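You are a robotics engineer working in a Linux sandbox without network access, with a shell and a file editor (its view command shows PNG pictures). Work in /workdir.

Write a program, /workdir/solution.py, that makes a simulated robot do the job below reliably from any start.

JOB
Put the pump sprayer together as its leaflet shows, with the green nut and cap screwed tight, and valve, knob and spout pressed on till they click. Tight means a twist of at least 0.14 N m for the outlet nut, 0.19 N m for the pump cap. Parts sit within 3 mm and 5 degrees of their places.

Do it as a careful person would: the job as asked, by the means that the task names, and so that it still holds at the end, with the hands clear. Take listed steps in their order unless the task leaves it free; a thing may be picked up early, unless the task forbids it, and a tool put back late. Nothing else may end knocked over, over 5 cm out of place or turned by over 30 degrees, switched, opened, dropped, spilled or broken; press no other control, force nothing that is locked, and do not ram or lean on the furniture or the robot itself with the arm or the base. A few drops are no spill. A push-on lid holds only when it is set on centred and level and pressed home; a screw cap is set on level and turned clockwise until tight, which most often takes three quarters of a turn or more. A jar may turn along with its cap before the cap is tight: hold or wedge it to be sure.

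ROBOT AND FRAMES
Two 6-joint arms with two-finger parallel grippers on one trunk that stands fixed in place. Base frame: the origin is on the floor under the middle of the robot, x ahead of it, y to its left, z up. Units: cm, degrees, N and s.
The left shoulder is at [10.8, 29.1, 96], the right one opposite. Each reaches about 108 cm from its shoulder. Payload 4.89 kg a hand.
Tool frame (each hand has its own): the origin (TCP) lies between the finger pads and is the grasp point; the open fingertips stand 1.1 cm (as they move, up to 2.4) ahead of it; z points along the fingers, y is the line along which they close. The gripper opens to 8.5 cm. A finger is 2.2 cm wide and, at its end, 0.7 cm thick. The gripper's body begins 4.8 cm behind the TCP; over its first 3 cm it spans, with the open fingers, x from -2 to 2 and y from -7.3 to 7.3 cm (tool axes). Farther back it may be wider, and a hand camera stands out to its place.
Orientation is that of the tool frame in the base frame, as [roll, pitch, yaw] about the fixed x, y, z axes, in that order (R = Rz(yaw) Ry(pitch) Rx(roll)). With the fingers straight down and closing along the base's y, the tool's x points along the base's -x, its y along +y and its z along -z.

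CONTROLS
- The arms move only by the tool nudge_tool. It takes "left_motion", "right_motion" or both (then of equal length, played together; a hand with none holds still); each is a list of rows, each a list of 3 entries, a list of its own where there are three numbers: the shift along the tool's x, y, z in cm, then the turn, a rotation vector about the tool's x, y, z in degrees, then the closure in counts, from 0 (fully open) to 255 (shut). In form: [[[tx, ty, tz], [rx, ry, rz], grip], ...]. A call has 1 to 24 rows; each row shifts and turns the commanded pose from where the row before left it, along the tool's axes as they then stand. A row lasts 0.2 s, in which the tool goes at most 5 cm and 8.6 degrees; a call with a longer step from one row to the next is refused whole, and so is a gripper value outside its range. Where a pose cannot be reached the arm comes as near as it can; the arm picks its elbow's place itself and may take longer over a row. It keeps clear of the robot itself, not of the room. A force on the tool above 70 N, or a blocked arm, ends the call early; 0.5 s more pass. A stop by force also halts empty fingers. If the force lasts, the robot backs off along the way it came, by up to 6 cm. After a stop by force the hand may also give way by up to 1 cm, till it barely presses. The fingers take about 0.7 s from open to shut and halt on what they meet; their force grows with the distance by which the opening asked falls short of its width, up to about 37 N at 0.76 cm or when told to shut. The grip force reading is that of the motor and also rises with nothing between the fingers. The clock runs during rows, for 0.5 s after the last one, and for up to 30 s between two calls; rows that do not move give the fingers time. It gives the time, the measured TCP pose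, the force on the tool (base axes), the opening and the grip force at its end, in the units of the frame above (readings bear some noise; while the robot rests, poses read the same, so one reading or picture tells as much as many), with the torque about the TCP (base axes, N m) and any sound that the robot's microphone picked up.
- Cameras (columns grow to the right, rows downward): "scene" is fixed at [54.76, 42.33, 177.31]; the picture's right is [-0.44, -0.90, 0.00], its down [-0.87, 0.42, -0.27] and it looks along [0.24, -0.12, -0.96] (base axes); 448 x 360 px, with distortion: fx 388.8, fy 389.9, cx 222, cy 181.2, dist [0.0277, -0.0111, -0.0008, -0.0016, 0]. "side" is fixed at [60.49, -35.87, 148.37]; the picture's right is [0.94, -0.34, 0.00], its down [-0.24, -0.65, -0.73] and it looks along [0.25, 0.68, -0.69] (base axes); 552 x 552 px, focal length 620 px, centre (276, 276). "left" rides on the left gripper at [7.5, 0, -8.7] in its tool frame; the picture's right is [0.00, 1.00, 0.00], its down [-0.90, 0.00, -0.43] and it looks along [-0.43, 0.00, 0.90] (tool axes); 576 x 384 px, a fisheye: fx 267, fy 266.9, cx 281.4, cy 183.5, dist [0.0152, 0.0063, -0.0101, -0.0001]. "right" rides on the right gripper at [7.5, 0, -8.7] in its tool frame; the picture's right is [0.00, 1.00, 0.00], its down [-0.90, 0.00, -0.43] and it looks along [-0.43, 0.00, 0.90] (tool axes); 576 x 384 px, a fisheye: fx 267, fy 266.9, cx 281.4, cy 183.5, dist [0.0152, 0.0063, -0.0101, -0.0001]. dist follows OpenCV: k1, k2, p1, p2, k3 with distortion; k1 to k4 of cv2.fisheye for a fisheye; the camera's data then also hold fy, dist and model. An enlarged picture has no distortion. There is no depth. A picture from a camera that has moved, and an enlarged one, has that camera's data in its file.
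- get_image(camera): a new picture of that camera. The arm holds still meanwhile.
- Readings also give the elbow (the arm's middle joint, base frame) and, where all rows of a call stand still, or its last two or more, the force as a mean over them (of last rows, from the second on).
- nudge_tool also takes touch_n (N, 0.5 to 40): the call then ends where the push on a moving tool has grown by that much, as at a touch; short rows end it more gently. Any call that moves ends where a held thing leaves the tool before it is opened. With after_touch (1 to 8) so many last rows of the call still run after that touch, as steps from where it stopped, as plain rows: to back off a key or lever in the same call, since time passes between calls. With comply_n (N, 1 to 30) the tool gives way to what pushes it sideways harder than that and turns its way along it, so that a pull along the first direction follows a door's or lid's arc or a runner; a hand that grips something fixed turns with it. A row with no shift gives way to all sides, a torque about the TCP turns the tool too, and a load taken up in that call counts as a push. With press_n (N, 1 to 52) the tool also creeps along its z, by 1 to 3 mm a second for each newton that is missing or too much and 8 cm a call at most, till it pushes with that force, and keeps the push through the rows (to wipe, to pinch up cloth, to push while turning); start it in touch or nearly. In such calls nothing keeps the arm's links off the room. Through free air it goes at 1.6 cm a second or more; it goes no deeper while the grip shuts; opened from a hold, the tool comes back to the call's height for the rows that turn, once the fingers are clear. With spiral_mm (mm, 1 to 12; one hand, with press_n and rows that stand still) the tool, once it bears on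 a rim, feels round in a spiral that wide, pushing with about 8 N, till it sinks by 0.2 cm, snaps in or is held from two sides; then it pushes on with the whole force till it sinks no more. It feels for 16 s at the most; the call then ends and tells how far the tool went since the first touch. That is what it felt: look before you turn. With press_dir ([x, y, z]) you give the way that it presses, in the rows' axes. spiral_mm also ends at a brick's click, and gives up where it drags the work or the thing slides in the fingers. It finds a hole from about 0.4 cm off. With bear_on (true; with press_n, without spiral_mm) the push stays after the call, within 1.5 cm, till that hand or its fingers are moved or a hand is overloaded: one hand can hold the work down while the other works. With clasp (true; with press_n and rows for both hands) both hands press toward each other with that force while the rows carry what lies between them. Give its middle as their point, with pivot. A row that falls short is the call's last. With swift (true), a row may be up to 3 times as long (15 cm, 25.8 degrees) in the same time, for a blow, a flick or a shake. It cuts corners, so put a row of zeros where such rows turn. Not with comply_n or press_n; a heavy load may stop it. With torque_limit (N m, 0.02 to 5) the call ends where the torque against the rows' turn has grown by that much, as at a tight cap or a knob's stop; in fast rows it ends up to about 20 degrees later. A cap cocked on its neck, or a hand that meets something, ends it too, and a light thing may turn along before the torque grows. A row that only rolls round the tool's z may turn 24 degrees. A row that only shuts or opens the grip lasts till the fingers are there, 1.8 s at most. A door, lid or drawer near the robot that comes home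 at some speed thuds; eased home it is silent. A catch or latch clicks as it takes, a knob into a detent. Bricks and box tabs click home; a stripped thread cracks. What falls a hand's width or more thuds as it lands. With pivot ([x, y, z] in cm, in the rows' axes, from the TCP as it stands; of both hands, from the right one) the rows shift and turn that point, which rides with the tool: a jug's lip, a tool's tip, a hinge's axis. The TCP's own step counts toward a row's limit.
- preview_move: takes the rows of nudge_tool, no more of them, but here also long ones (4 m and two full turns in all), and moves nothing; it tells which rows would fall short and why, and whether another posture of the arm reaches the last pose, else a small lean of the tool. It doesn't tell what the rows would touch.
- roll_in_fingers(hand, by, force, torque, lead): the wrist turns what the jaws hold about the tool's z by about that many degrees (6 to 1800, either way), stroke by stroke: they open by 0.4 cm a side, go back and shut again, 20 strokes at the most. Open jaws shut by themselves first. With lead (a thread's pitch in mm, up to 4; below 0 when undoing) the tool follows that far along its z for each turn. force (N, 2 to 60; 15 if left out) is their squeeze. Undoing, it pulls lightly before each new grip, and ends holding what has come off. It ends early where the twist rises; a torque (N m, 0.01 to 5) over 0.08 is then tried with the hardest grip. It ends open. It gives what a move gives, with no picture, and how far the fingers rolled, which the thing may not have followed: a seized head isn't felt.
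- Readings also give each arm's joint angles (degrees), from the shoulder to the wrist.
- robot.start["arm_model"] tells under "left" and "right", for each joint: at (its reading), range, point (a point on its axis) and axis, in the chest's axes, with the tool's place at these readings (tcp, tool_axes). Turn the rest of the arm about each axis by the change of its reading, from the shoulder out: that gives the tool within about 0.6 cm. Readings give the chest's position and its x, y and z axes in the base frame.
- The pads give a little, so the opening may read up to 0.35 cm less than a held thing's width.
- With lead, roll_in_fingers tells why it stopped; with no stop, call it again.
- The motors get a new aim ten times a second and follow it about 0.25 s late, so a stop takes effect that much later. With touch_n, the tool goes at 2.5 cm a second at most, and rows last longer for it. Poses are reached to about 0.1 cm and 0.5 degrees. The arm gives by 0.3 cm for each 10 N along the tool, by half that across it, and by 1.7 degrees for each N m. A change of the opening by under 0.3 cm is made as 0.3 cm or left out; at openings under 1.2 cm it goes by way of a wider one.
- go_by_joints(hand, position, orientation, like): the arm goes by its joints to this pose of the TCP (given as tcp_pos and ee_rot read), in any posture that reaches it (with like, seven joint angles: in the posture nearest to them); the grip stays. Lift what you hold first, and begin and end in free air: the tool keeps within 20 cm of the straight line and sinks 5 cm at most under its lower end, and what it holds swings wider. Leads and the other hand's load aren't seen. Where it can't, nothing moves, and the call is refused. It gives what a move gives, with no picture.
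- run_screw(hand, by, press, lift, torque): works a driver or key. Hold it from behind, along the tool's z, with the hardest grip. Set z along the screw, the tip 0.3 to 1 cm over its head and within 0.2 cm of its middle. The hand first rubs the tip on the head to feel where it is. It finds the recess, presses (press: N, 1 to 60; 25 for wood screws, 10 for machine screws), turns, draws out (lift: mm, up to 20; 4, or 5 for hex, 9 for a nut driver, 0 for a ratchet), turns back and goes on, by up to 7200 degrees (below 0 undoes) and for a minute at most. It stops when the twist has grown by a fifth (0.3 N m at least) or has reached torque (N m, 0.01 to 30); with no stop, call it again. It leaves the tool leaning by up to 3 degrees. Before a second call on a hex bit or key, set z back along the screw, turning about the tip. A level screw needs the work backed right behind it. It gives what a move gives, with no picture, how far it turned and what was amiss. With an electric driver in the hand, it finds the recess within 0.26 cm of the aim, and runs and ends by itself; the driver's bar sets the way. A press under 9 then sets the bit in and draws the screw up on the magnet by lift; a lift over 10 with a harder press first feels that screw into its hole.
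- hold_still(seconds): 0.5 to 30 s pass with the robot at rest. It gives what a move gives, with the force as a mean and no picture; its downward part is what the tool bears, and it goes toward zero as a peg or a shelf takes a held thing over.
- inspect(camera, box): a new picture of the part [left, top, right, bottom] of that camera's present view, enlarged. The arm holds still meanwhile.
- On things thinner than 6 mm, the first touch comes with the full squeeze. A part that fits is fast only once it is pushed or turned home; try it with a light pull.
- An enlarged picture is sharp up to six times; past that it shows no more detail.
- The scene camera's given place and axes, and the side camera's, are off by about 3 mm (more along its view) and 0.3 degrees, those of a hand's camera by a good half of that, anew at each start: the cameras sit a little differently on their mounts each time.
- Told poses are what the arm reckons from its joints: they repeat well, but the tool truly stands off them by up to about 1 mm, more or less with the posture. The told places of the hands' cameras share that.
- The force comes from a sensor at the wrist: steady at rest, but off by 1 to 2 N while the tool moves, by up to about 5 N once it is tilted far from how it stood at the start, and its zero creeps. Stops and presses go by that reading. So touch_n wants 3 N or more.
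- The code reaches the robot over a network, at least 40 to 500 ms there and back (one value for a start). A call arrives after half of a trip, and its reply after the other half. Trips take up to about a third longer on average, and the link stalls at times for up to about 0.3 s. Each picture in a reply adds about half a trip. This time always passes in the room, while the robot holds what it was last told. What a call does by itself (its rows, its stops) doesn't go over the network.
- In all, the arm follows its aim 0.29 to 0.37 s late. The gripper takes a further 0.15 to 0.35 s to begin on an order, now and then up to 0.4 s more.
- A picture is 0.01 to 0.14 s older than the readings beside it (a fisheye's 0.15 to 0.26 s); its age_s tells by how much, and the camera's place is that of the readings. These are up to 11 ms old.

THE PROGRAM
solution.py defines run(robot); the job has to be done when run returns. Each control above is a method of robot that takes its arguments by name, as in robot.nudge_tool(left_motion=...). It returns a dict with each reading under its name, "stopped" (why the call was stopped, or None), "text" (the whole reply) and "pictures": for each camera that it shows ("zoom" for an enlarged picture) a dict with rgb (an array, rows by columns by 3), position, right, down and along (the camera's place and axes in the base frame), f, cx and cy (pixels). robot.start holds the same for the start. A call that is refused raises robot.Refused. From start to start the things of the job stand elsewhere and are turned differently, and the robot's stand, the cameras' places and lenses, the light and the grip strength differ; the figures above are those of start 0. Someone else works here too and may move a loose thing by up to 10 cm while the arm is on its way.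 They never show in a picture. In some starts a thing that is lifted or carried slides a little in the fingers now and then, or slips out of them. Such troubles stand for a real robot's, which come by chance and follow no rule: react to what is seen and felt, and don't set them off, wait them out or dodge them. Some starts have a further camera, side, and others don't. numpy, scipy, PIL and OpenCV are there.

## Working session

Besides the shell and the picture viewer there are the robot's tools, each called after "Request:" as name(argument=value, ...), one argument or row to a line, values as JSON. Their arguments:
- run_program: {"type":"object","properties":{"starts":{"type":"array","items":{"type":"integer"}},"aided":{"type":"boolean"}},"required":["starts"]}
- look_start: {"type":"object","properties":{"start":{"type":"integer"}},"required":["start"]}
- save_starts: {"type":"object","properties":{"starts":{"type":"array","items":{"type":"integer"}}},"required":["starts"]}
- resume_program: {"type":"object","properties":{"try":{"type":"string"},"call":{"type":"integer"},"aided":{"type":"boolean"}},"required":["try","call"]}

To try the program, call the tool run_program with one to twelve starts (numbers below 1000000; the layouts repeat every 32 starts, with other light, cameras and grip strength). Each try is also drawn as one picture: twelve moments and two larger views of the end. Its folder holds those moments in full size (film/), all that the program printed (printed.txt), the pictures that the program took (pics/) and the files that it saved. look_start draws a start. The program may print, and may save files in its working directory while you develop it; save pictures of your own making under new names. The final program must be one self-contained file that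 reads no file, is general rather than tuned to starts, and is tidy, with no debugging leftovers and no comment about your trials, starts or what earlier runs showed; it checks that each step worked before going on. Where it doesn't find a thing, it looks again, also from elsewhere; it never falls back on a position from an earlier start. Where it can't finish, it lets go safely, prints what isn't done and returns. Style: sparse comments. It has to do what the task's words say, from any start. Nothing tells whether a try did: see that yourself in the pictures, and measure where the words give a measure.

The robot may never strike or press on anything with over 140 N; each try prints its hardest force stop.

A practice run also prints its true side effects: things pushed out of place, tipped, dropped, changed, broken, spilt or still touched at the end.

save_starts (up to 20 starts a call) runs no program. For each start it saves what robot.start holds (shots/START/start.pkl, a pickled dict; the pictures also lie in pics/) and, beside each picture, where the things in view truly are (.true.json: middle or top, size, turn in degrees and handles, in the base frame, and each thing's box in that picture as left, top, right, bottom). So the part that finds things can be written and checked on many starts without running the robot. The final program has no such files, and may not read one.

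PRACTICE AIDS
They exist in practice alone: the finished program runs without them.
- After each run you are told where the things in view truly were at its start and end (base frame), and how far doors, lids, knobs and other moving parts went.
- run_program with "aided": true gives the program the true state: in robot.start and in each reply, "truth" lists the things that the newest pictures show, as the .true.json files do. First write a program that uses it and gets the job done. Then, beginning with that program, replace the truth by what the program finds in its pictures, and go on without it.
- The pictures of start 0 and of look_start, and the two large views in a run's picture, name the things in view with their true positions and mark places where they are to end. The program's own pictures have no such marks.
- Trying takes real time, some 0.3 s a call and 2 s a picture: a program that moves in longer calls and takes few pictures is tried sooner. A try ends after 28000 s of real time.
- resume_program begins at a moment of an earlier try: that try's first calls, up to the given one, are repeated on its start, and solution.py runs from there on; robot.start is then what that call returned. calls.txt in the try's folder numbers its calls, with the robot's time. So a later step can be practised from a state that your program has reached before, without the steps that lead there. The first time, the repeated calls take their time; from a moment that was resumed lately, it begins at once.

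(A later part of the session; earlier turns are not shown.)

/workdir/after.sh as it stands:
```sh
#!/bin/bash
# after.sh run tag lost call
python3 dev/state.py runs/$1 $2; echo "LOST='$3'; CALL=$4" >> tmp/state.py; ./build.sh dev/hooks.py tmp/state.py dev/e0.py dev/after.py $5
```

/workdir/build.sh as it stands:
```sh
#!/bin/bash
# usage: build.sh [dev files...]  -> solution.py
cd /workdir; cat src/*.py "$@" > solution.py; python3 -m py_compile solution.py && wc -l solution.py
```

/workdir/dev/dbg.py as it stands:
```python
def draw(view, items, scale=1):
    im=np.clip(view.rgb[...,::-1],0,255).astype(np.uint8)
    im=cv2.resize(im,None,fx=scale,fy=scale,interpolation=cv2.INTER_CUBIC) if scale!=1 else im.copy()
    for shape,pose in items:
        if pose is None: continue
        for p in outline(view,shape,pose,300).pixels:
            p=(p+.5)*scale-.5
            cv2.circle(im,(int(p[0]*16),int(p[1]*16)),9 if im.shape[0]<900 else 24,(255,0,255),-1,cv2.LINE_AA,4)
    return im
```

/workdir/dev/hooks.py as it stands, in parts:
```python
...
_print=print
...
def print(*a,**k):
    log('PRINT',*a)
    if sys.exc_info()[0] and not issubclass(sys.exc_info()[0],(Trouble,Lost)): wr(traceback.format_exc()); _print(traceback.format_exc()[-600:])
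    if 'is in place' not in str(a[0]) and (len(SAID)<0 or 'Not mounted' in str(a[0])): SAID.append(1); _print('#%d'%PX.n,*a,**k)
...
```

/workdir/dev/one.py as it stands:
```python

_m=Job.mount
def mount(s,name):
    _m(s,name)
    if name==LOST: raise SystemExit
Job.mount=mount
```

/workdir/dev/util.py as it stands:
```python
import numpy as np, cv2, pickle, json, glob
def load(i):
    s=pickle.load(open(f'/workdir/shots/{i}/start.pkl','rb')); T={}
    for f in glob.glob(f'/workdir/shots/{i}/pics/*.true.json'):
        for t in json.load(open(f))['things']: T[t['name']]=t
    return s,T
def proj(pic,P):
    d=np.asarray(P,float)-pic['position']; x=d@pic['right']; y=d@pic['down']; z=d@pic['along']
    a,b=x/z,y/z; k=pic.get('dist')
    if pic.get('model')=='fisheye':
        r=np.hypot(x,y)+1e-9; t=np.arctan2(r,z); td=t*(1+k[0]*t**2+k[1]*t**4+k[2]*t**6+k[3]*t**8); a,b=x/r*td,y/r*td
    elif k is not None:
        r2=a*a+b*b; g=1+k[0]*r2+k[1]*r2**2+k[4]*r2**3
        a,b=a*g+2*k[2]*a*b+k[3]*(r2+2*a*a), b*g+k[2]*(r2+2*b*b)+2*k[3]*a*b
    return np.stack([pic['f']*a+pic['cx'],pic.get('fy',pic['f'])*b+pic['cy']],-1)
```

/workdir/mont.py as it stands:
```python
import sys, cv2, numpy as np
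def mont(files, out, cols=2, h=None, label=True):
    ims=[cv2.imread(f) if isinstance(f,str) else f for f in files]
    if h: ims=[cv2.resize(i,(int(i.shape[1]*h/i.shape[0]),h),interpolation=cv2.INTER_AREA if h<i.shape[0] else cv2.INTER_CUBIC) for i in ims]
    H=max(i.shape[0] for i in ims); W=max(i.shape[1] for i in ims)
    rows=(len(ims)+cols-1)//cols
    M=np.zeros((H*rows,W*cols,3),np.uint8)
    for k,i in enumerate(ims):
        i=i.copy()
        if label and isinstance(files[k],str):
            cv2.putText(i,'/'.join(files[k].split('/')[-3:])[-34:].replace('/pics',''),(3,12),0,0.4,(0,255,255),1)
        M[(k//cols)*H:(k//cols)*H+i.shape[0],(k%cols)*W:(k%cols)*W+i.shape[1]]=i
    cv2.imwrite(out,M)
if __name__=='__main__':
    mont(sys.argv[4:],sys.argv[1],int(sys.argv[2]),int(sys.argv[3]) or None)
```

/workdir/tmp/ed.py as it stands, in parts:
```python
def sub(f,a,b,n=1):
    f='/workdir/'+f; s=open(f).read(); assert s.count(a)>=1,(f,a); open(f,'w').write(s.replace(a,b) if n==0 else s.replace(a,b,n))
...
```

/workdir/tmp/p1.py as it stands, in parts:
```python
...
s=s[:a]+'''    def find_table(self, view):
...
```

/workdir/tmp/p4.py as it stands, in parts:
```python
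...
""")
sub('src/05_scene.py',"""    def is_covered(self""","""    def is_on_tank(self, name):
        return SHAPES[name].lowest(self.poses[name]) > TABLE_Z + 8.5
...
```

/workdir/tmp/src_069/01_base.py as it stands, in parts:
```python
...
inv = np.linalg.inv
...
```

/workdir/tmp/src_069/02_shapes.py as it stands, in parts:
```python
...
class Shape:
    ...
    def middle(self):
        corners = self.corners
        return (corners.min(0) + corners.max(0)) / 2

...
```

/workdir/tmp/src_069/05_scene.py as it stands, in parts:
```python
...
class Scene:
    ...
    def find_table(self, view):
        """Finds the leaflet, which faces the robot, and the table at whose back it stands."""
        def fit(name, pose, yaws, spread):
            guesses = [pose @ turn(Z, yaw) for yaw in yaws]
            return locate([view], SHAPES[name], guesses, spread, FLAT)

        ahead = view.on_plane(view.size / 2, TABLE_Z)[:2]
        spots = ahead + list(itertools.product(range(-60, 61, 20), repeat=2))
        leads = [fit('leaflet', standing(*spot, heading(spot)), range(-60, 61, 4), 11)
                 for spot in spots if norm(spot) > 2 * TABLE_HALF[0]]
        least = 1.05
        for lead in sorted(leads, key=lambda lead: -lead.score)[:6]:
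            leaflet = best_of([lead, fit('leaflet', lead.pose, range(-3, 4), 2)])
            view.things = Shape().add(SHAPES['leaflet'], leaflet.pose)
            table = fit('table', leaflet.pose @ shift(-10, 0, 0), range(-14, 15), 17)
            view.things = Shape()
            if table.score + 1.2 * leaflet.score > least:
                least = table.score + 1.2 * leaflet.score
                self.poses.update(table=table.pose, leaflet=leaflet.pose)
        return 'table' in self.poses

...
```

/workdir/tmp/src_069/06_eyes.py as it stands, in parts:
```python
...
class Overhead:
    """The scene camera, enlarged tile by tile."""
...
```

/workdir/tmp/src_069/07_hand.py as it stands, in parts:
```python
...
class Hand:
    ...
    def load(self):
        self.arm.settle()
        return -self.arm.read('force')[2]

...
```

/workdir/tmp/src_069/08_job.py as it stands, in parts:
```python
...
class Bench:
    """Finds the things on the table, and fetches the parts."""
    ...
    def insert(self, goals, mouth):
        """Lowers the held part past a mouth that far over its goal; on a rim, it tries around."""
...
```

View /workdir/runs/070_start410/film.png

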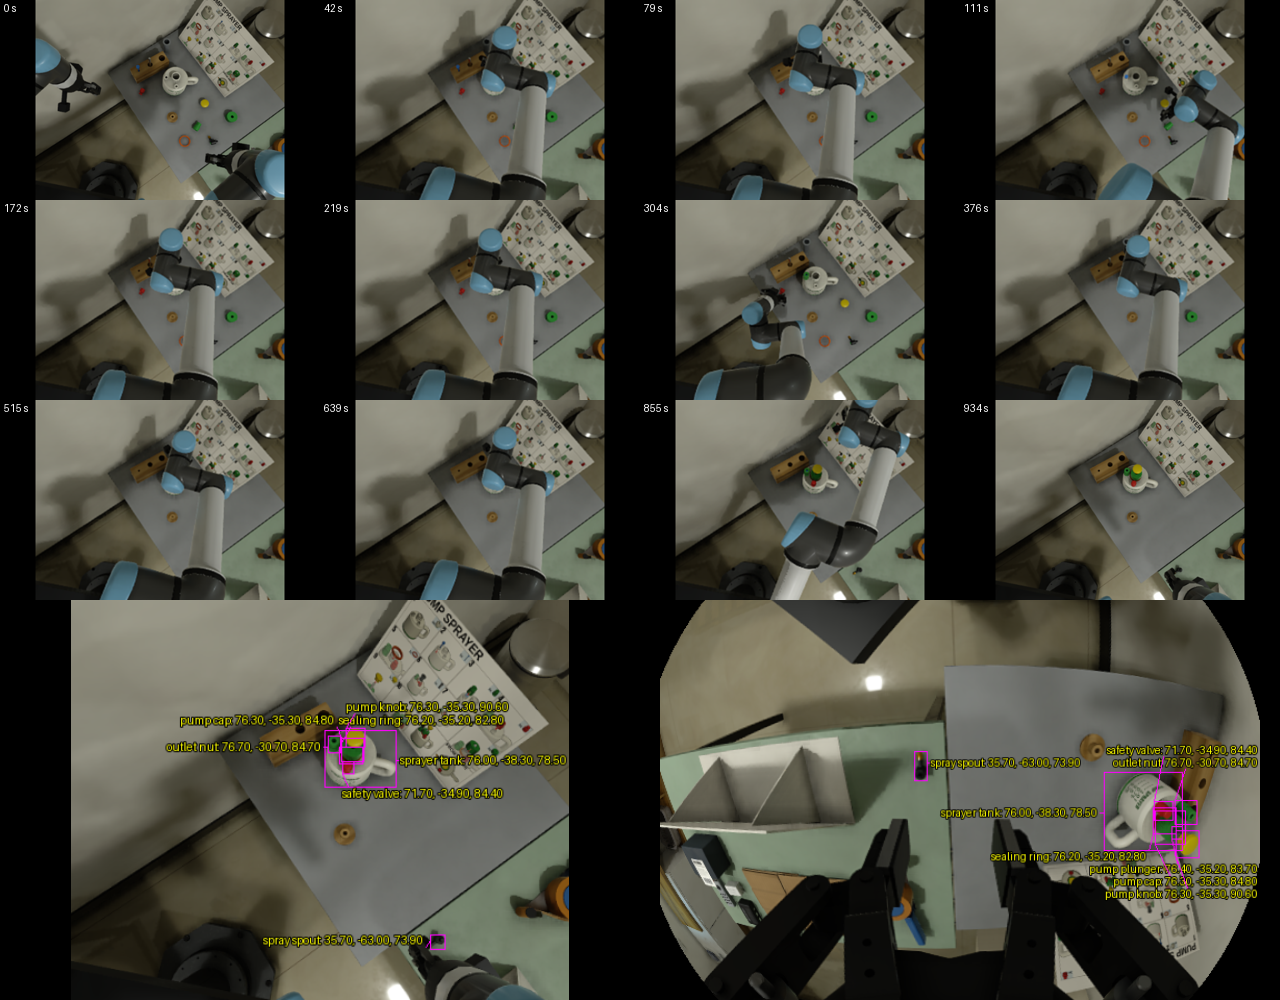

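```bash
cd /workdir && cat dev/lib.py | head -40; python3 - <<'E'
import pickle,sys,numpy as np
sys.path.insert(0,'dev')
np.set_printoptions(precision=1,suppress=True)
d=pickle.load(open('runs/070_start410/v0451_73_spout.pkl','rb'))
sc=d[3]; T=sc['poses']['table']; inv=np.linalg.inv
f=lambda p:(inv(T)@np.r_[p,1])[:3]
print('lost at',sc['last_seen']['spout'],f(sc['last_seen']['spout']),'from',f([50.3,-59.3,72]),'rest',f(sc['poses']['rest'][:3,3]),'end',f([35.7,-63,73.9]))
E
./after.sh 070_start410 valve ring 228 dev/one.py
```

```text
import glob,sys,pickle,json,os,time
sys.path[:0]=['/workdir','/workdir/dev']
for f in sorted(glob.glob('/workdir/src/*.py'))+['/workdir/dev/dbg.py']: exec(compile(open(f).read(),f,'exec'))
from mont import mont
from util import load
np.set_printoptions(precision=2,suppress=True,linewidth=160)
def offline(path):
    st=pickle.load(open(path,'rb'))
    class RB: pass
    rb=RB(); rb.start=dict(st['start'],pictures={k:dict(f=f,cx=cx,cy=cy,rgb=np.zeros(sh,np.uint8)) for k,(f,cx,cy,sh) in st['lens'].items()})
    for s,(aim,c,*_) in zip(('left','right'),st['arms']):
        rb.start.update({s+'_tcp_pos':aim[:3,3],s+'_ee_rot':Rotation.from_matrix(aim[:3,:3]).as_euler('xyz',degrees=True),s+'_finger_gap':8.5*(1-c/255)})
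    j=Job(rb); j.scene.__dict__.update(st['scene'])
    for a,v in zip(j.arms,st['arms']): a.first_heading=v[2]
    j.hand=h=Hand(rb,j.arms[st['side']=='right'],j.scene); h.held,h.hold,h.width=st['held']
    return j,h,j.scene
def unflat(d):
    s=Shape(); s.__dict__.update(d); s.members=[(unflat(m),a) for m,a in d['members']]; return s
def shot(path):
    d,name,shape,*args,pose=pickle.load(open(path,'rb'))
    v=View.__new__(View); v.margin=-.03; v.__dict__.update(d); v.rgb=cv2.imdecode(d['rgb'],1).astype(np.float32); v.robot,v.things=unflat(d['robot']),unflat(d['things'])
    return v,name,unflat(shape),args,pose
def draw(view, items):
    im=np.clip(view.rgb[...,::-1],0,255).astype(np.uint8).copy()
    for shape,pose in items:
        if pose is None: continue
        for p in outline(view,shape,pose,160).pixels:
            cv2.circle(im,(int(p[0]*16),int(p[1]*16)),9,(255,0,255),-1,cv2.LINE_AA,4)
    return im
def picture(f):
    d=json.load(open(f[:-4]+'.json')); d['rgb']=cv2.imread(f)[...,::-1].copy(); return d
def tiles(run,k=0):
    fs=sorted(glob.glob(f'/workdir/runs/{run}/pics/*_zoom.png'))[9*k:9*k+9]
    return [picture(f) for f in fs]
lost at [ 53.  -49.4  72. ] [-13.1 -17.4   0. ] from [ -8.1 -26.3   0. ] rest [-18.5  -5.5   0. ] end [-15.8 -39.2   1.9]
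resume at call 216
2544 solution.py
```

Request:
resume_program(
  try="069_start410",
  call=228,
  aided=true,
)

```text
start 410: the program ran to its end; ended at 444 s after 44 calls; force stops 0; side effects: none; picture: runs/071_start410/film.png
truly, at the start (base frame, cm): sprayer tank middle [75.9, -38.3, 78.5], turned -78.0 degrees; suction tube middle [76.7, -16.6, 79.1], turned -139.0 degrees; sealing ring middle [46.9, -45.6, 72.4], turned -74.0 degrees; pump barrel middle [93.7, -27.8, 76.9], turned 67.0 degrees; pump plunger middle [80.9, -21.5, 80.0], turned -139.0 degrees; outlet nut middle [55.1, -50.6, 73.4], turned 66.0 degrees; safety valve middle [67.8, -19.3, 73.2], turned 163.0 degrees; pump cap middle [63.0, -66.8, 73.5], turned -52.0 degrees; pump knob middle [67.4, -52.5, 73.5], turned -169.0 degrees; spray spout middle [50.2, -59.3, 72.9], turned -154.0 degrees; parts block middle [80.8, -21.3, 75.7], turned -139.0 degrees; spout rest middle [57.6, -37.4, 73.2], turned -135.0 degrees
truly, at the end (base frame, cm): sprayer tank middle [76.4, -37.9, 78.5], turned -73.0 degrees; suction tube middle [74.1, -30.6, 79.1], turned -142.0 degrees; sealing ring middle [75.5, -35.1, 82.8], turned -30.0 degrees; pump barrel middle [93.7, -27.8, 76.9], turned 67.0 degrees; pump plunger middle [80.9, -21.5, 80.0], turned -139.0 degrees; outlet nut middle [74.1, -30.6, 84.7], turned 53.0 degrees; safety valve middle [71.1, -36.4, 84.4], turned 72.0 degrees; pump cap middle [63.0, -66.8, 73.5], turned -52.0 degrees; pump knob middle [67.4, -52.5, 73.5], turned -169.0 degrees; spray spout middle [50.2, -59.3, 72.9], turned -154.0 degrees; parts block middle [80.8, -21.3, 75.7], turned -139.0 degrees; spout rest middle [57.6, -37.4, 73.2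], turned -135.0 degrees; sprayer leaflet middle [94.6, -54.8, 85.3], turned -135.0 degrees
real cpu 17
```

```bash
cd /workdir; cut -c1-170 runs/071_start410/log.txt | tail -32; cat src/06_eyes.py; cat > dev/blind.py <<'E'

_ov=Overhead.view
def blind(s):
    v=_ov(s); v.rgb=v.rgb*0+100; v.cache={}; return v
Overhead.view=blind
_p=Bench.prepare
def prep(s):
    _p(s); _print('side',s.hand.arm.side,{k:(s.scene.middle(k)[:2]).round(1).tolist() for k in s.scene.poses}); raise SystemExit
Bench.prepare=prep
E
./build.sh dev/hooks.py dev/e0.py dev/blind.py
```

```text
#228 t0 PRINT The valve is in place.
#230 t371   fit v0230_01_tank 0.84 d [ 0.47  0.2  -0.  ] r [ 0.  -0.   7.2]
#230 t371   fit v0230_02_tank 0.84 d [ 1.51 -5.66 -0.  ] r [   0.     0.  -172.8]
#230 t371   VERIFY v0230_03_ring 0.46 d [0.23 0.3  0.1 ] r [-0.   0.   0.8]
#233 t376   fit v0233_04_tank 0.82 d [-0.04  0.02  0.  ] r [ 0.   0.  -0.4]
#233 t376   VERIFY v0233_05_ring 0.30 d [ 0.25 -0.02  0.05] r [ 0.   0.  -0.6]
#236 t381   fit v0236_06_tank 0.82 d [0.02 0.05 0.  ] r [ 0.  -0.   0.6]
#236 t381   VERIFY v0236_07_ring 0.22 d [-0.03  0.29  0.12] r [0.1 0.  0.3]
#240 t389   fit v0240_08_tank 0.81 d [-0.02 -0.02 -0.  ] r [ 0.   0.  -0.6]
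#240 t389   VERIFY v0240_09_ring 0.23 d [-0.11 -0.24  0.06] r [0.  0.  0.3]
#240 t389 TROUBLE the ring is not seen in its place < run run <lambda> mount mount fell_in verify
#240 t389 PRINT FIND ring
#242 t391   SEARCH 2.6s v0242_10_ring 0.73 d [0. 0. 0.] r [0. 0. 0.]
#251 t407   EXAMINE 4s v0251_11_ring 0.78 d [ 0.03 -0.02  0.06] r [-13.2  17.8 152.8]
#251 t407    at [ 75.55 -34.98  84.29] tilt 16 truth@251 [75.5, -35.1, 84.3] tilt 16 yaw -28.0
#251 t407 found [ 75.55 -34.98  84.29] [-0.11  0.25  0.96] truth@251 [75.5, -35.1, 84.3] tilt 16 yaw -28.0 cpu 7.6
#251 t407 PRINT STUDY ring
#260 t424   EXAMINE 4s v0260_14_ring 0.80 d [-0.01 -0.02  0.04] r [-14.   -6.5   1. ]
#260 t424    at [ 75.55 -35.01  84.33] tilt 15 truth@260 [75.5, -35.1, 84.3] tilt 16 yaw -28.0
#260 t424 plan ring inf cpu 0.6
#260 t424 plan ring inf cpu 0.5
#260 t424 PRINT SLIDE TANK ring False cpu 0 [ 75.58 -34.97] truth@260 [76.4, -38.0, 78.5] tilt 0 yaw -73.0
#260 t424 PRINT MAKE ROOM ring False cpu 0
#260 t424 TROUBLE there is no room to take the ring < run <lambda> mount mount bring fetch pick_up
#260 t424 PRINT ring: there is no room to take the ring; trying again
#260 t424 free_hand None
#267 t438   fit v0267_17_tank 0.84 d [ 0.05 -0.04  0.  ] r [ 0.  -0.   0.4]
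   #269 t441 nudge_tool: row 6 (right hand): touch  
#272 t444   fit v0272_18_tank 0.85 d [-0.08  0.14  0.  ] r [ 0.  -0.   0.2]
#272 t444   VERIFY v0272_19_ring 0.69 d [ 0.03 -0.08 -0.06] r [-0.  -0.  -0.2]
#272 t444 done ring cpu 17 truth@272 [75.5, -35.1, 82.8] tilt 0 yaw -30.0 truth@272 [76.4, -37.9, 78.5] tilt 0 yaw -73.0
#272 t444 saved ring


# ---------------------------------------------------------------- cameras

class Overhead:
    """The scene camera, enlarged tile by tile."""

    def __init__(self, robot, arms):
        self.robot, self.arms, self.white = robot, arms, 1.0
        self.size = np.array(robot.start['pictures']['scene']['rgb'].shape[1::-1])

    def view(self):
        tile, tiles = np.round(self.size / 2.8), []
        for cell in sorted(itertools.product((0, 0.5, 1), repeat=2), key=lambda c: -c.count(0.5)):
            corner = np.round((self.size - tile) * cell)
            box = np.r_[corner, corner + tile].astype(int).tolist()
            tiles.append(self.robot.inspect(camera='scene', box=box)['pictures']['zoom'])
        view = View(stitch(tiles), self.white)
        for arm in self.arms:
            view.robot.add(arm.shape(arm.pose))
        return view


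class HandCamera:
    def __init__(self, robot, arm):
        self.robot, self.arm = robot, arm
        self.white, self.mount = 1.0, np.zeros(6)
        lens = robot.start['pictures'][arm.side]
        self.focal, self.centre = lens['f'], np.array([lens['cx'], lens['cy']])
        self.size = np.array(lens['rgb'].shape[1::-1])

    def view(self, points, border=12):
        """A view of these points, as large as it can be."""
        self.arm.settle()
        local = apply(inv(self.arm.pose @ CAMERA), points)
        off_axis = np.radians(angle(local, Z))[:, None]
        pixels = np.clip(self.centre + self.focal * off_axis * unit(local[:, :2]), 0, self.size)
        half = np.clip(np.ptp(pixels, axis=0).max() / 2 + border, 50, self.size[1] / 2)
        middle = np.clip((pixels.min(0) + pixels.max(0)) / 2, half, self.size - half)
        box = np.r_[middle - half, middle + half].astype(int).tolist()
        picture = self.robot.inspect(camera=self.arm.side, box=box)['pictures']['zoom']
        view = View(picture, self.white, self.mount)
        view.robot = self.arm.hand_shape(self.arm.pose)
        return view

    def calibrate(self, sightings, tank):
        """Solves for the camera's mount and the tank's pose from fits in several views."""
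        marks = np.vstack([circle(5.6, 10.4, 6), circle(1.6, 13, 4), circle(6.2, 5, 3),
                           *(apply(boss, circle(0.5, 12, 3)) for boss in (OUTLET, VALVE_BOSS))])
        seen = [view.project(apply(pose, marks)) for view, pose in sightings]
        spread = np.r_[[0.3] * 3, [0.3] * 3, 9, 9, 90, [0.03] * 3 * len(sightings)]

        def placed(unknown):
            return shift(*unknown[6:8], 0) @ tank @ turn(Z, unknown[8])

        def misses(unknown):
            parts = [unknown / spread]
            for (view, _), pixels, slip in zip(sightings, seen, unknown[9:].reshape(-1, 3)):
                view.pose = shift(slip) @ view.told @ twist(unknown[:6])
                parts.append((view.project(apply(placed(unknown), marks)) - pixels).ravel())
            return np.concatenate(parts)

        unknown = least_squares(misses, np.zeros(len(spread)), x_scale=spread, loss='soft_l1').x
        self.mount = unknown[:6]
        return placed(unknown), np.sqrt(np.mean(misses(unknown)[len(spread):] ** 2))
2538 solution.py
```

Request:
run_program(
  starts=[403,405],
  aided=true,
)

```text
start 403: the program ran to its end; ended at 9 s after 11 calls; force stops 0; side effects: none; picture: runs/072_start403/film.png
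truly, at the start (base frame, cm): sprayer tank middle [73.9, -39.7, 78.5], turned -69.0 degrees; suction tube middle [78.2, -19.6, 79.1], turned -137.0 degrees; sealing ring middle [55.0, -58.6, 72.4], turned -88.0 degrees; pump barrel middle [88.6, -18.3, 76.9], turned -60.0 degrees; pump plunger middle [82.6, -24.4, 80.0], turned -137.0 degrees; outlet nut middle [45.5, -39.5, 73.4], turned -138.0 degrees; safety valve middle [55.0, -27.1, 73.2], turned -104.0 degrees; pump cap middle [68.4, -55.6, 73.5], turned -95.0 degrees; pump knob middle [61.6, -64.3, 73.5], turned 136.0 degrees; spray spout middle [43.8, -55.4, 72.9], turned 134.0 degrees; spout rest middle [57.6, -37.4, 73.2], turned -135.0 degrees
truly, at the end (base frame, cm): sprayer tank middle [73.9, -39.7, 78.5], turned -69.0 degrees; suction tube middle [78.2, -19.6, 79.1], turned -137.0 degrees; sealing ring middle [55.0, -58.6, 72.4], turned -88.0 degrees; pump barrel middle [88.6, -18.3, 76.9], turned -60.0 degrees; pump plunger middle [82.6, -24.4, 80.0], turned -137.0 degrees; outlet nut middle [45.5, -39.5, 73.4], turned -138.0 degrees; safety valve middle [55.0, -27.1, 73.2], turned -104.0 degrees; pump cap middle [68.4, -55.6, 73.5], turned -95.0 degrees; pump knob middle [61.6, -64.3, 73.5], turned 136.0 degrees; spray spout middle [43.8, -55.4, 72.9], turned 134.0 degrees
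                  ~^^^^^^^^^^
  File "solution.py", line 1681, in survey
    if not scene.find_table(view):
           ~~~~~~~~~~~~~~~~^^^^^^
  File "solution.py", line 1074, in find_table
    leaflet = best_of([lead, fit('leaflet', lead.pose, range(-3, 4), 2)])
                             ~~~^^^^^^^^^^^^^^^^^^^^^^^^^^^^^^^^^^^^^^^
  File "solution.py", line 1065, in fit
    guesses = [pose @ turn(Z, yaw) for yaw in yaws]
               ~~~~~^~~~~~~~~~~~~~
ValueError: matmul: Input operand 0 does not have enough dimensions (has 0, gufunc core with signature (n?,k),(k,m?)->(n?,m?) requires 1)

#11 Not mounted: tube, nut, valve, ring, barrel, plunger, cap, knob, spout. The reason: matmul: Input operand 0 does not have enough dimensions (has 0, gufunc core with signature (n?,k),(k,m?)->(n?,m?) requires 1).
real cpu 2

start 405: the program ran to its end; ended at 7 s after 11 calls; force stops 0; side effects: none; picture: runs/072_start405/film.png
truly, at the start (base frame, cm): sprayer tank middle [63.6, 34.4, 78.5], turned -17.0 degrees; suction tube middle [56.3, 52.2, 79.1], turned -87.0 degrees; sealing ring middle [69.7, 20.7, 72.4], turned 175.0 degrees; pump barrel middle [50.5, 57.1, 76.9], turned -63.0 degrees; pump plunger middle [62.8, 52.6, 80.0], turned -87.0 degrees; outlet nut middle [59.1, 5.7, 73.4], turned 26.0 degrees; safety valve middle [67.1, 12.2, 73.2], turned 125.0 degrees; pump cap middle [71.1, 5.3, 73.5], turned 164.0 degrees; pump knob middle [81.9, 24.9, 73.5], turned -64.0 degrees; spray spout middle [79.7, 7.0, 72.9], turned 90.0 degrees; parts block middle [62.5, 52.6, 75.7], turned -87.0 degrees; spout rest middle [62.2, 24.3, 73.2], turned -90.0 degrees
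truly, at the end (base frame, cm): sprayer tank middle [63.6, 34.4, 78.5], turned -17.0 degrees; suction tube middle [56.3, 52.2, 79.1], turned -87.0 degrees; sealing ring middle [69.7, 20.7, 72.4], turned 175.0 degrees; pump barrel middle [50.5, 57.1, 76.9], turned -63.0 degrees; pump plunger middle [62.8, 52.6, 80.0], turned -87.0 degrees; outlet nut middle [59.1, 5.7, 73.4], turned 26.0 degrees; safety valve middle [67.1, 12.2, 73.2], turned 125.0 degrees; pump cap middle [71.1, 5.3, 73.5], turned 164.0 degrees; pump knob middle [81.9, 24.9, 73.5], turned -64.0 degrees; spray spout middle [79.7, 7.0, 72.9], turned 90.0 degrees
                  ~^^^^^^^^^^
  File "solution.py", line 1681, in survey
    if not scene.find_table(view):
           ~~~~~~~~~~~~~~~~^^^^^^
  File "solution.py", line 1074, in find_table
    leaflet = best_of([lead, fit('leaflet', lead.pose, range(-3, 4), 2)])
                             ~~~^^^^^^^^^^^^^^^^^^^^^^^^^^^^^^^^^^^^^^^
  File "solution.py", line 1065, in fit
    guesses = [pose @ turn(Z, yaw) for yaw in yaws]
               ~~~~~^~~~~~~~~~~~~~
ValueError: matmul: Input operand 0 does not have enough dimensions (has 0, gufunc core with signature (n?,k),(k,m?)->(n?,m?) requires 1)

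#11 Not mounted: tube, nut, valve, ring, barrel, plunger, cap, knob, spout. The reason: matmul: Input operand 0 does not have enough dimensions (has 0, gufunc core with signature (n?,k),(k,m?)->(n?,m?) requires 1).
real cpu 3
```

```bash
cd /workdir && python3 - <<'E'
import sys; sys.path.insert(0,'tmp')
from ed import *
sub('src/05_scene.py',"""        least = 1.05
        for lead in sorted(leads, key=lambda lead: -lead.score)[:6]:""","""        leads, least = [lead for lead in leads if lead.score], 1.05
        for lead in sorted(leads, key=lambda lead: -lead.score)[:6]:""")
sub('src/05_scene.py',"if table.score + 1.2 * leaflet.score > least:","if table.score and table.score + 1.2 * leaflet.score > least:")
E
./build.sh dev/hooks.py dev/e0.py dev/blind.py; sed -n 150,341p src/03_vision.py
```

```text
2538 solution.py
    return Outline(points[chosen], pixels[chosen], normals[chosen], cues, seen.mean())


def joint_outline(view, members, pose, count):
    """The outlines of a thing and of the parts on it, less what they hide of one another."""
    eye, lines = apply(inv(pose), view.eye), []
    for i, (shape, at) in enumerate(members):
        line = outline(view, shape, pose @ at, count // 3 if i else count)
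        points, keep = apply(at, line.points), np.ones(len(line.points), bool)
        for other, place in members[:i] + members[i + 1:]:
            keep &= ~other.crossed(apply(inv(place), eye), apply(inv(place), points), -0.03, 0.995)
        lines.append(Outline(points[keep], line.pixels[keep], line.normals[keep], line.cues[keep],
                             line.share))
    return Outline(*map(np.concatenate, list(zip(*lines))[:4]), lines[0].share)


def find_edges(view, line, reach):
    """For each outline point, how far out along its normal the edge lies, and how clear it is."""
    pitch = max(0.5, reach / 12)
    steps = np.arange(-1 - round(reach / pitch) - 5, round(reach / pitch) + 7) * pitch
    along = line.normals[:, ::-1] * [1, -1]
    strips = line.pixels[:, None] + steps[:, None] * line.normals[:, None]
    profile = sum(view.sample(strips + k * along[:, None]) for k in (-1.2, 0, 1.2)) / 3
    score = np.zeros(profile.shape[:2])
    for cue in set(line.cues):
        rows = line.cues == cue
        slope = -gaussian_filter1d(cue_map(cue, profile[rows]), 1.5, axis=1, order=1)
        score[rows] = np.abs(slope).max(-1) if cue == 'edge' else np.maximum(slope[..., 0], 0)
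    score /= score + 0.04
    peak = (score >= np.roll(score, 1, 1)) & (score >= np.roll(score, -1, 1))
    rank = score * peak * np.exp(-0.35 * (steps / reach) ** 2) * (np.abs(steps) <= reach + pitch)
    rows, best = np.arange(len(score)), rank.argmax(1)
    clarity = score[rows, best] * (rank[rows, best] > 0)

    contrast = norm(gaussian_filter1d(profile, 1.5, axis=1, order=1), axis=-1)
    around = np.clip(best[:, None] + np.arange(-3, 4), 1, len(steps) - 2)
    best = around[rows, contrast[rows[:, None], around].argmax(1)]
    a, b, c = (contrast[rows, best + k] for k in (-1, 0, 1))
    fraction = np.clip(0.5 * (a - c) / np.minimum(a - 2 * b + c, -1e-6), -0.5, 0.5)
    return steps[best] + pitch * fraction, clarity


def refine(views, shape, guess, slack, axes=np.eye(3), reach=0.25):
    """Moves a pose onto the edges. Slack is how far it may be off along and about the axes."""
    pivot = pose_of(apply(guess, shape.middle), axes)
    move, pose = np.zeros(6), guess
    prior = np.diag(1 / np.square(np.asarray(slack, float)))
    for narrowing in (1, 0.7, 0.45, 0.3, 0.15, 0.1, 0.1):
        slopes, offsets, weights, widths, shares = [], [], [], [], []
        for view in views:
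            line = outline(view, shape, pose)
            shares.append(line.share)
            if len(line.points) < 8:
                continue
            width = max(1.5, reach * narrowing * view.scale(pivot[:3, 3]))
            offset, clarity = find_edges(view, line, width)
            placed = apply(pose, line.points)
            depth = (placed - view.eye) @ view.pose[:3, 2]
            inward = -((line.pixels - view.centre) * line.normals).sum(1)
            push = np.c_[line.normals * view.focal, inward] / depth[:, None] @ view.pose[:3, :3].T
            swing = np.radians(np.cross(placed - pivot[:3, 3], push))
            slopes.append(np.c_[push @ axes, swing @ axes])
            offsets.append(offset)
            weights.append(clarity)
            widths.append(np.full(len(offset), width))
        if not slopes:
            return NO_FIT
        slopes = np.vstack(slopes)
        offsets, weights, widths = map(np.concatenate, (offsets, weights, widths))
        step = np.zeros(6)
        for _ in range(4):
            miss = offsets - slopes @ step
            weight = 0.3 * (weights / (1 + (3 * miss / widths) ** 2)) ** 2
            step = np.linalg.solve(slopes.T * weight @ slopes + prior,
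                                   slopes.T @ (weight * offsets) - prior @ move)
        move = move + step
        pose = pivot @ twist(move) @ inv(pivot) @ guess
    found = np.abs(offsets - slopes @ step) < max(1.2, 0.035 * view.scale(pivot[:3, 3]))
    return Fit(pose, np.mean(found * ramp(weights, 0.1, 0.4)) * min(1, 0.5 + max(shares)))


def sweep(view, shape, guess, spread, density):
    """Slides a pose's outline over the picture; gives the scores, and the pixels for each step."""
    scale = view.scale(apply(guess, shape.middle))
    step = max(1, round(scale / density))
    line = outline(view, shape, guess, 110)
    if line.share < 0.2:
        return np.zeros((1, 1)), step
    span = int(min(spread * scale / step, 150)) + 1
    score = np.zeros((2 * span + 1, 2 * span + 1), np.float32)
    for cue in set(line.cues):
        padded = np.pad(view.slopes(cue, step), ((span, span + 1), (span, span + 1), (0, 0)))
        rows = line.cues == cue
        cells = np.round(line.pixels[rows] / step).astype(int)
        for (u, v), (a, b) in zip(cells, line.normals[rows]):
            window = padded[v:v + len(score), u:u + len(score)]
            agreement = window[..., 0] * a + window[..., 1] * b
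            score += np.abs(agreement) if cue == 'edge' else np.maximum(agreement, -0.3)
    return score / len(line.points) * min(1, 0.5 + line.share), step


def match(views, shape, guess, spread, keep_height=True, detail=30):
    """The best score that a pose gets within that spread, and the pose moved there."""
    middle, density = apply(guess, shape.middle), detail / np.clip(shape.extent, 2.7, 20)
    sweeps = [(view, *sweep(view, shape, guess, spread, density)) for view in views]
    if len(views) == 1:
        view, score, step = sweeps[0]
        cell = np.array(np.unravel_index(score.argmax(), score.shape)[::-1]) - len(score) // 2
        pixel = view.project(middle) + cell * step
        if keep_height:
            moved = view.on_plane(pixel, middle[2])
        else:
            moved = view.eye + view.ray(pixel) * view.focal / view.scale(middle)
        return score.max(), shift(moved - middle) @ guess
    span = int(spread * density) + 1
    steps = np.arange(-span, span + 1) / density
    rises = [0] if keep_height else steps[steps > min(TABLE_Z - shape.lowest(guess), 0) - 0.3]
    moves, total = np.stack(np.meshgrid(steps, steps, rises), -1).reshape(-1, 3), 0
    for view, score, step in sweeps:
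        cells = (view.project(middle + moves) - view.project(middle)) / step + len(score) // 2
        total += np.maximum(map_coordinates(score, cells.T[::-1], order=1), 0.2) / len(views)
    return total.max(), shift(moves[total.argmax()]) @ guess


def all_round(view, shape, pose):
    """A factor that is low where only one side of an outline shows, as any edge would fit that."""
    normals = outline(view, shape, pose, 60).normals
    return 1 - 0.4 * ramp(norm(normals.sum(0)) / max(len(normals), 1), 0.45, 0.8)


def contrast(view, pose, radius):
    """How much the colours differ across a circle about a pose's z, if that faces the camera."""
    inner, outer = (apply(pose, circle(radius + side, 0)) for side in (-0.18, 0.18))
    seen = view.shows(inner) & view.shows(outer)
    if seen.mean() < 0.3 or angle(pose[:3, 2], view.eye - pose[:3, 3]) > 72:
        return 0.0
    inner, outer = np.log(view.sample(view.project(np.array([inner[seen], outer[seen]]))) + 10)
    return np.median(np.abs(inner - outer).max(-1))


def right_way_round(views, name, fit):
    """The cap has the same outline either way: its ends are told by the hole and the mouth."""
    def evidence(pose):
        return sum(contrast(view, pose @ shift(0, 0, 3.1), 0.65)
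                   + contrast(view, pose @ turn(X, 180), 2.17) for view in views)

    if name != 'cap' or not fit.score:
        return fit
    flipped = fit.pose @ turn(X, 180, SHAPES[name].middle)
    return Fit(flipped, fit.score) if evidence(flipped) > evidence(fit.pose) + 0.15 else fit


def best_of(fits):
    return max(fits, key=lambda fit: fit.score, default=NO_FIT)


def shortlist(views, shape, guesses, spread, keep_height, detail, kept):
    ranked = sorted((match(views, shape, guess, spread, keep_height, detail) for guess in guesses),
                    key=lambda item: -item[0])
    return [pose for score, pose in ranked[:kept] if score > 0.7 * ranked[0][0]]


def locate(views, shape, guesses, spread, slack, axes=np.eye(3), keep_height=True):
    """The best fit of a shape within that spread of any of the guesses."""
    for detail, kept in ((30, 8), (75, 3)):
        guesses = shortlist(views, shape, guesses, spread, keep_height, detail, kept)
        spread = min(spread, 0.12 * shape.extent)
    reach = max(0.25, 0.03 * shape.extent)
    fits = [refine(views, shape, guess, slack, axes, reach) for guess in guesses]
    return best_of(Fit(pose, (support + match(views, shape, pose, 0, keep_height, 75)[0]) / 2
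                       * max(all_round(view, shape, pose) for view in views))
                   for pose, support in fits if support)


def locate_freely(views, shape, guesses, spread):
    """As locate, for a part that may stand at any slant."""
    def above_table(pose):
        sight = apply(pose, shape.middle) - views[0].eye
        return shift(sight / sight[2] * max(TABLE_Z - shape.lowest(pose), 0)) @ pose

    slack, keep_height = (1, 1, 0.6, 10, 10, 10), len(views) == 1
    poses = [above_table(guess) for guess in guesses]
    poses = shortlist(views, shape, poses, spread, keep_height, 16, 20 + len(poses) // 20)
    for lean in (8, 4) if shape.extent > 5 else ():
        leans = [HOME, *(turn(level(yaw), lean, shape.middle) for yaw in range(0, 360, 60))]
        poses = [above_table(pose @ other) for pose in poses for other in leans]
        poses = shortlist(views, shape, poses, 0.16 * lean, keep_height, 35, 16)
    for reach in (0.5, 0.3):
        fits = [refine(views, shape, pose, slack, reach=reach) for pose in poses]
        poses = [above_table(fit.pose) for fit in fits if fit.score]
        poses = shortlist(views, shape, poses, 0.3, keep_height, 30, 8 + len(poses) // 5)
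    return locate(views, shape, poses, 0.3, slack, keep_height=keep_height)
```

Request:
run_program(
  starts=[403,405],
  aided=true,
)

```text
start 403: the program ran to its end; ended at 93 s after 55 calls; force stops 0; side effects: none; picture: runs/073_start403/film.png
truly, at the start (base frame, cm): sprayer tank middle [73.9, -39.7, 78.5], turned -69.0 degrees; suction tube middle [78.2, -19.6, 79.1], turned -137.0 degrees; sealing ring middle [55.0, -58.6, 72.4], turned -88.0 degrees; pump barrel middle [88.6, -18.3, 76.9], turned -60.0 degrees; pump plunger middle [82.6, -24.4, 80.0], turned -137.0 degrees; outlet nut middle [45.5, -39.5, 73.4], turned -138.0 degrees; safety valve middle [55.0, -27.1, 73.2], turned -104.0 degrees; pump cap middle [68.4, -55.6, 73.5], turned -95.0 degrees; pump knob middle [61.6, -64.3, 73.5], turned 136.0 degrees; spray spout middle [43.8, -55.4, 72.9], turned 134.0 degrees; spout rest middle [57.6, -37.4, 73.2], turned -135.0 degrees
truly, at the end (base frame, cm): sprayer tank middle [73.9, -39.7, 78.5], turned -69.0 degrees; suction tube middle [78.2, -19.6, 79.1], turned -137.0 degrees; sealing ring middle [55.0, -58.6, 72.4], turned -88.0 degrees; pump barrel middle [88.6, -18.3, 76.9], turned -60.0 degrees; pump plunger middle [82.6, -24.4, 80.0], turned -137.0 degrees; outlet nut middle [45.5, -39.5, 73.4], turned -138.0 degrees; safety valve middle [55.0, -27.1, 73.2], turned -104.0 degrees; pump cap middle [68.4, -55.6, 73.5], turned -95.0 degrees; pump knob middle [61.6, -64.3, 73.5], turned 136.0 degrees; spray spout middle [43.8, -55.4, 72.9], turned 134.0 degrees; parts block middle [82.5, -24.2, 75.7], turned -137.0 degrees; spout rest middle [57.6, -37.4, 73.2], turned -135.0 degrees; sprayer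 leaflet middle [91.0, -57.4, 85.3], turned -137.0 degrees
side right {'table': [67.0, -54.3], 'leaflet': [91.3, -55.2], 'tank': [73.8, -39.6], 'block': [82.5, -24.1], 'tube': [78.3, -19.5], 'plunger': [82.6, -24.3], 'rest': [57.6, -37.2], 'cap': [68.1, -55.4], 'knob': [61.3, -63.9], 'ring': [54.9, -57.8], 'nut': [45.5, -39.2], 'valve': [55.0, -26.8], 'barrel': [55.9, -90.5], 'spout': [43.9, -54.8]}
real cpu 34

start 405: the program ran to its end; ended at 72 s after 51 calls; force stops 0; side effects: none; picture: runs/073_start405/film.png
truly, at the start (base frame, cm): sprayer tank middle [63.6, 34.4, 78.5], turned -17.0 degrees; suction tube middle [56.3, 52.2, 79.1], turned -87.0 degrees; sealing ring middle [69.7, 20.7, 72.4], turned 175.0 degrees; pump barrel middle [50.5, 57.1, 76.9], turned -63.0 degrees; pump plunger middle [62.8, 52.6, 80.0], turned -87.0 degrees; outlet nut middle [59.1, 5.7, 73.4], turned 26.0 degrees; safety valve middle [67.1, 12.2, 73.2], turned 125.0 degrees; pump cap middle [71.1, 5.3, 73.5], turned 164.0 degrees; pump knob middle [81.9, 24.9, 73.5], turned -64.0 degrees; spray spout middle [79.7, 7.0, 72.9], turned 90.0 degrees; parts block middle [62.5, 52.6, 75.7], turned -87.0 degrees; spout rest middle [62.2, 24.3, 73.2], turned -90.0 degrees
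truly, at the end (base frame, cm): sprayer tank middle [63.6, 34.4, 78.5], turned -17.0 degrees; suction tube middle [56.3, 52.2, 79.1], turned -87.0 degrees; sealing ring middle [69.7, 20.7, 72.4], turned 175.0 degrees; pump barrel middle [50.5, 57.1, 76.9], turned -63.0 degrees; pump plunger middle [62.8, 52.6, 80.0], turned -87.0 degrees; outlet nut middle [59.1, 5.7, 73.4], turned 26.0 degrees; safety valve middle [67.1, 12.2, 73.2], turned 125.0 degrees; pump cap middle [71.1, 5.3, 73.5], turned 164.0 degrees; pump knob middle [81.9, 24.9, 73.5], turned -64.0 degrees; spray spout middle [79.7, 7.0, 72.9], turned 90.0 degrees; spout rest middle [62.2, 24.3, 73.2], turned -90.0 degrees; parts block middle [62.5, 52.6, 75.7], turned -87.0 degrees; sprayer leaflet middle [101.3, 27.7, 85.3], turned -92.0 degrees
side left {'table': [75.0, 29.9], 'leaflet': [99.2, 39.1], 'tank': [63.6, 34.4], 'block': [62.6, 52.5], 'tube': [56.3, 52.2], 'plunger': [62.8, 52.5], 'rest': [62.1, 24.4], 'cap': [70.9, 5.6], 'knob': [81.5, 25.0], 'ring': [69.2, 21.1], 'nut': [59.0, 6.0], 'valve': [67.1, 12.2], 'barrel': [50.5, 57.0], 'spout': [95.9, 13.1]}
real cpu 28
```

```bash
cd /workdir && ./build.sh && python3 dev/lint.py 100 v; cp solution.py tmp/solution_074.py; cp -r src tmp/src_074; grep -n "truth\|open(\|pickle" solution.py
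```

```text
2365 solution.py
0 long lines of 2365
```

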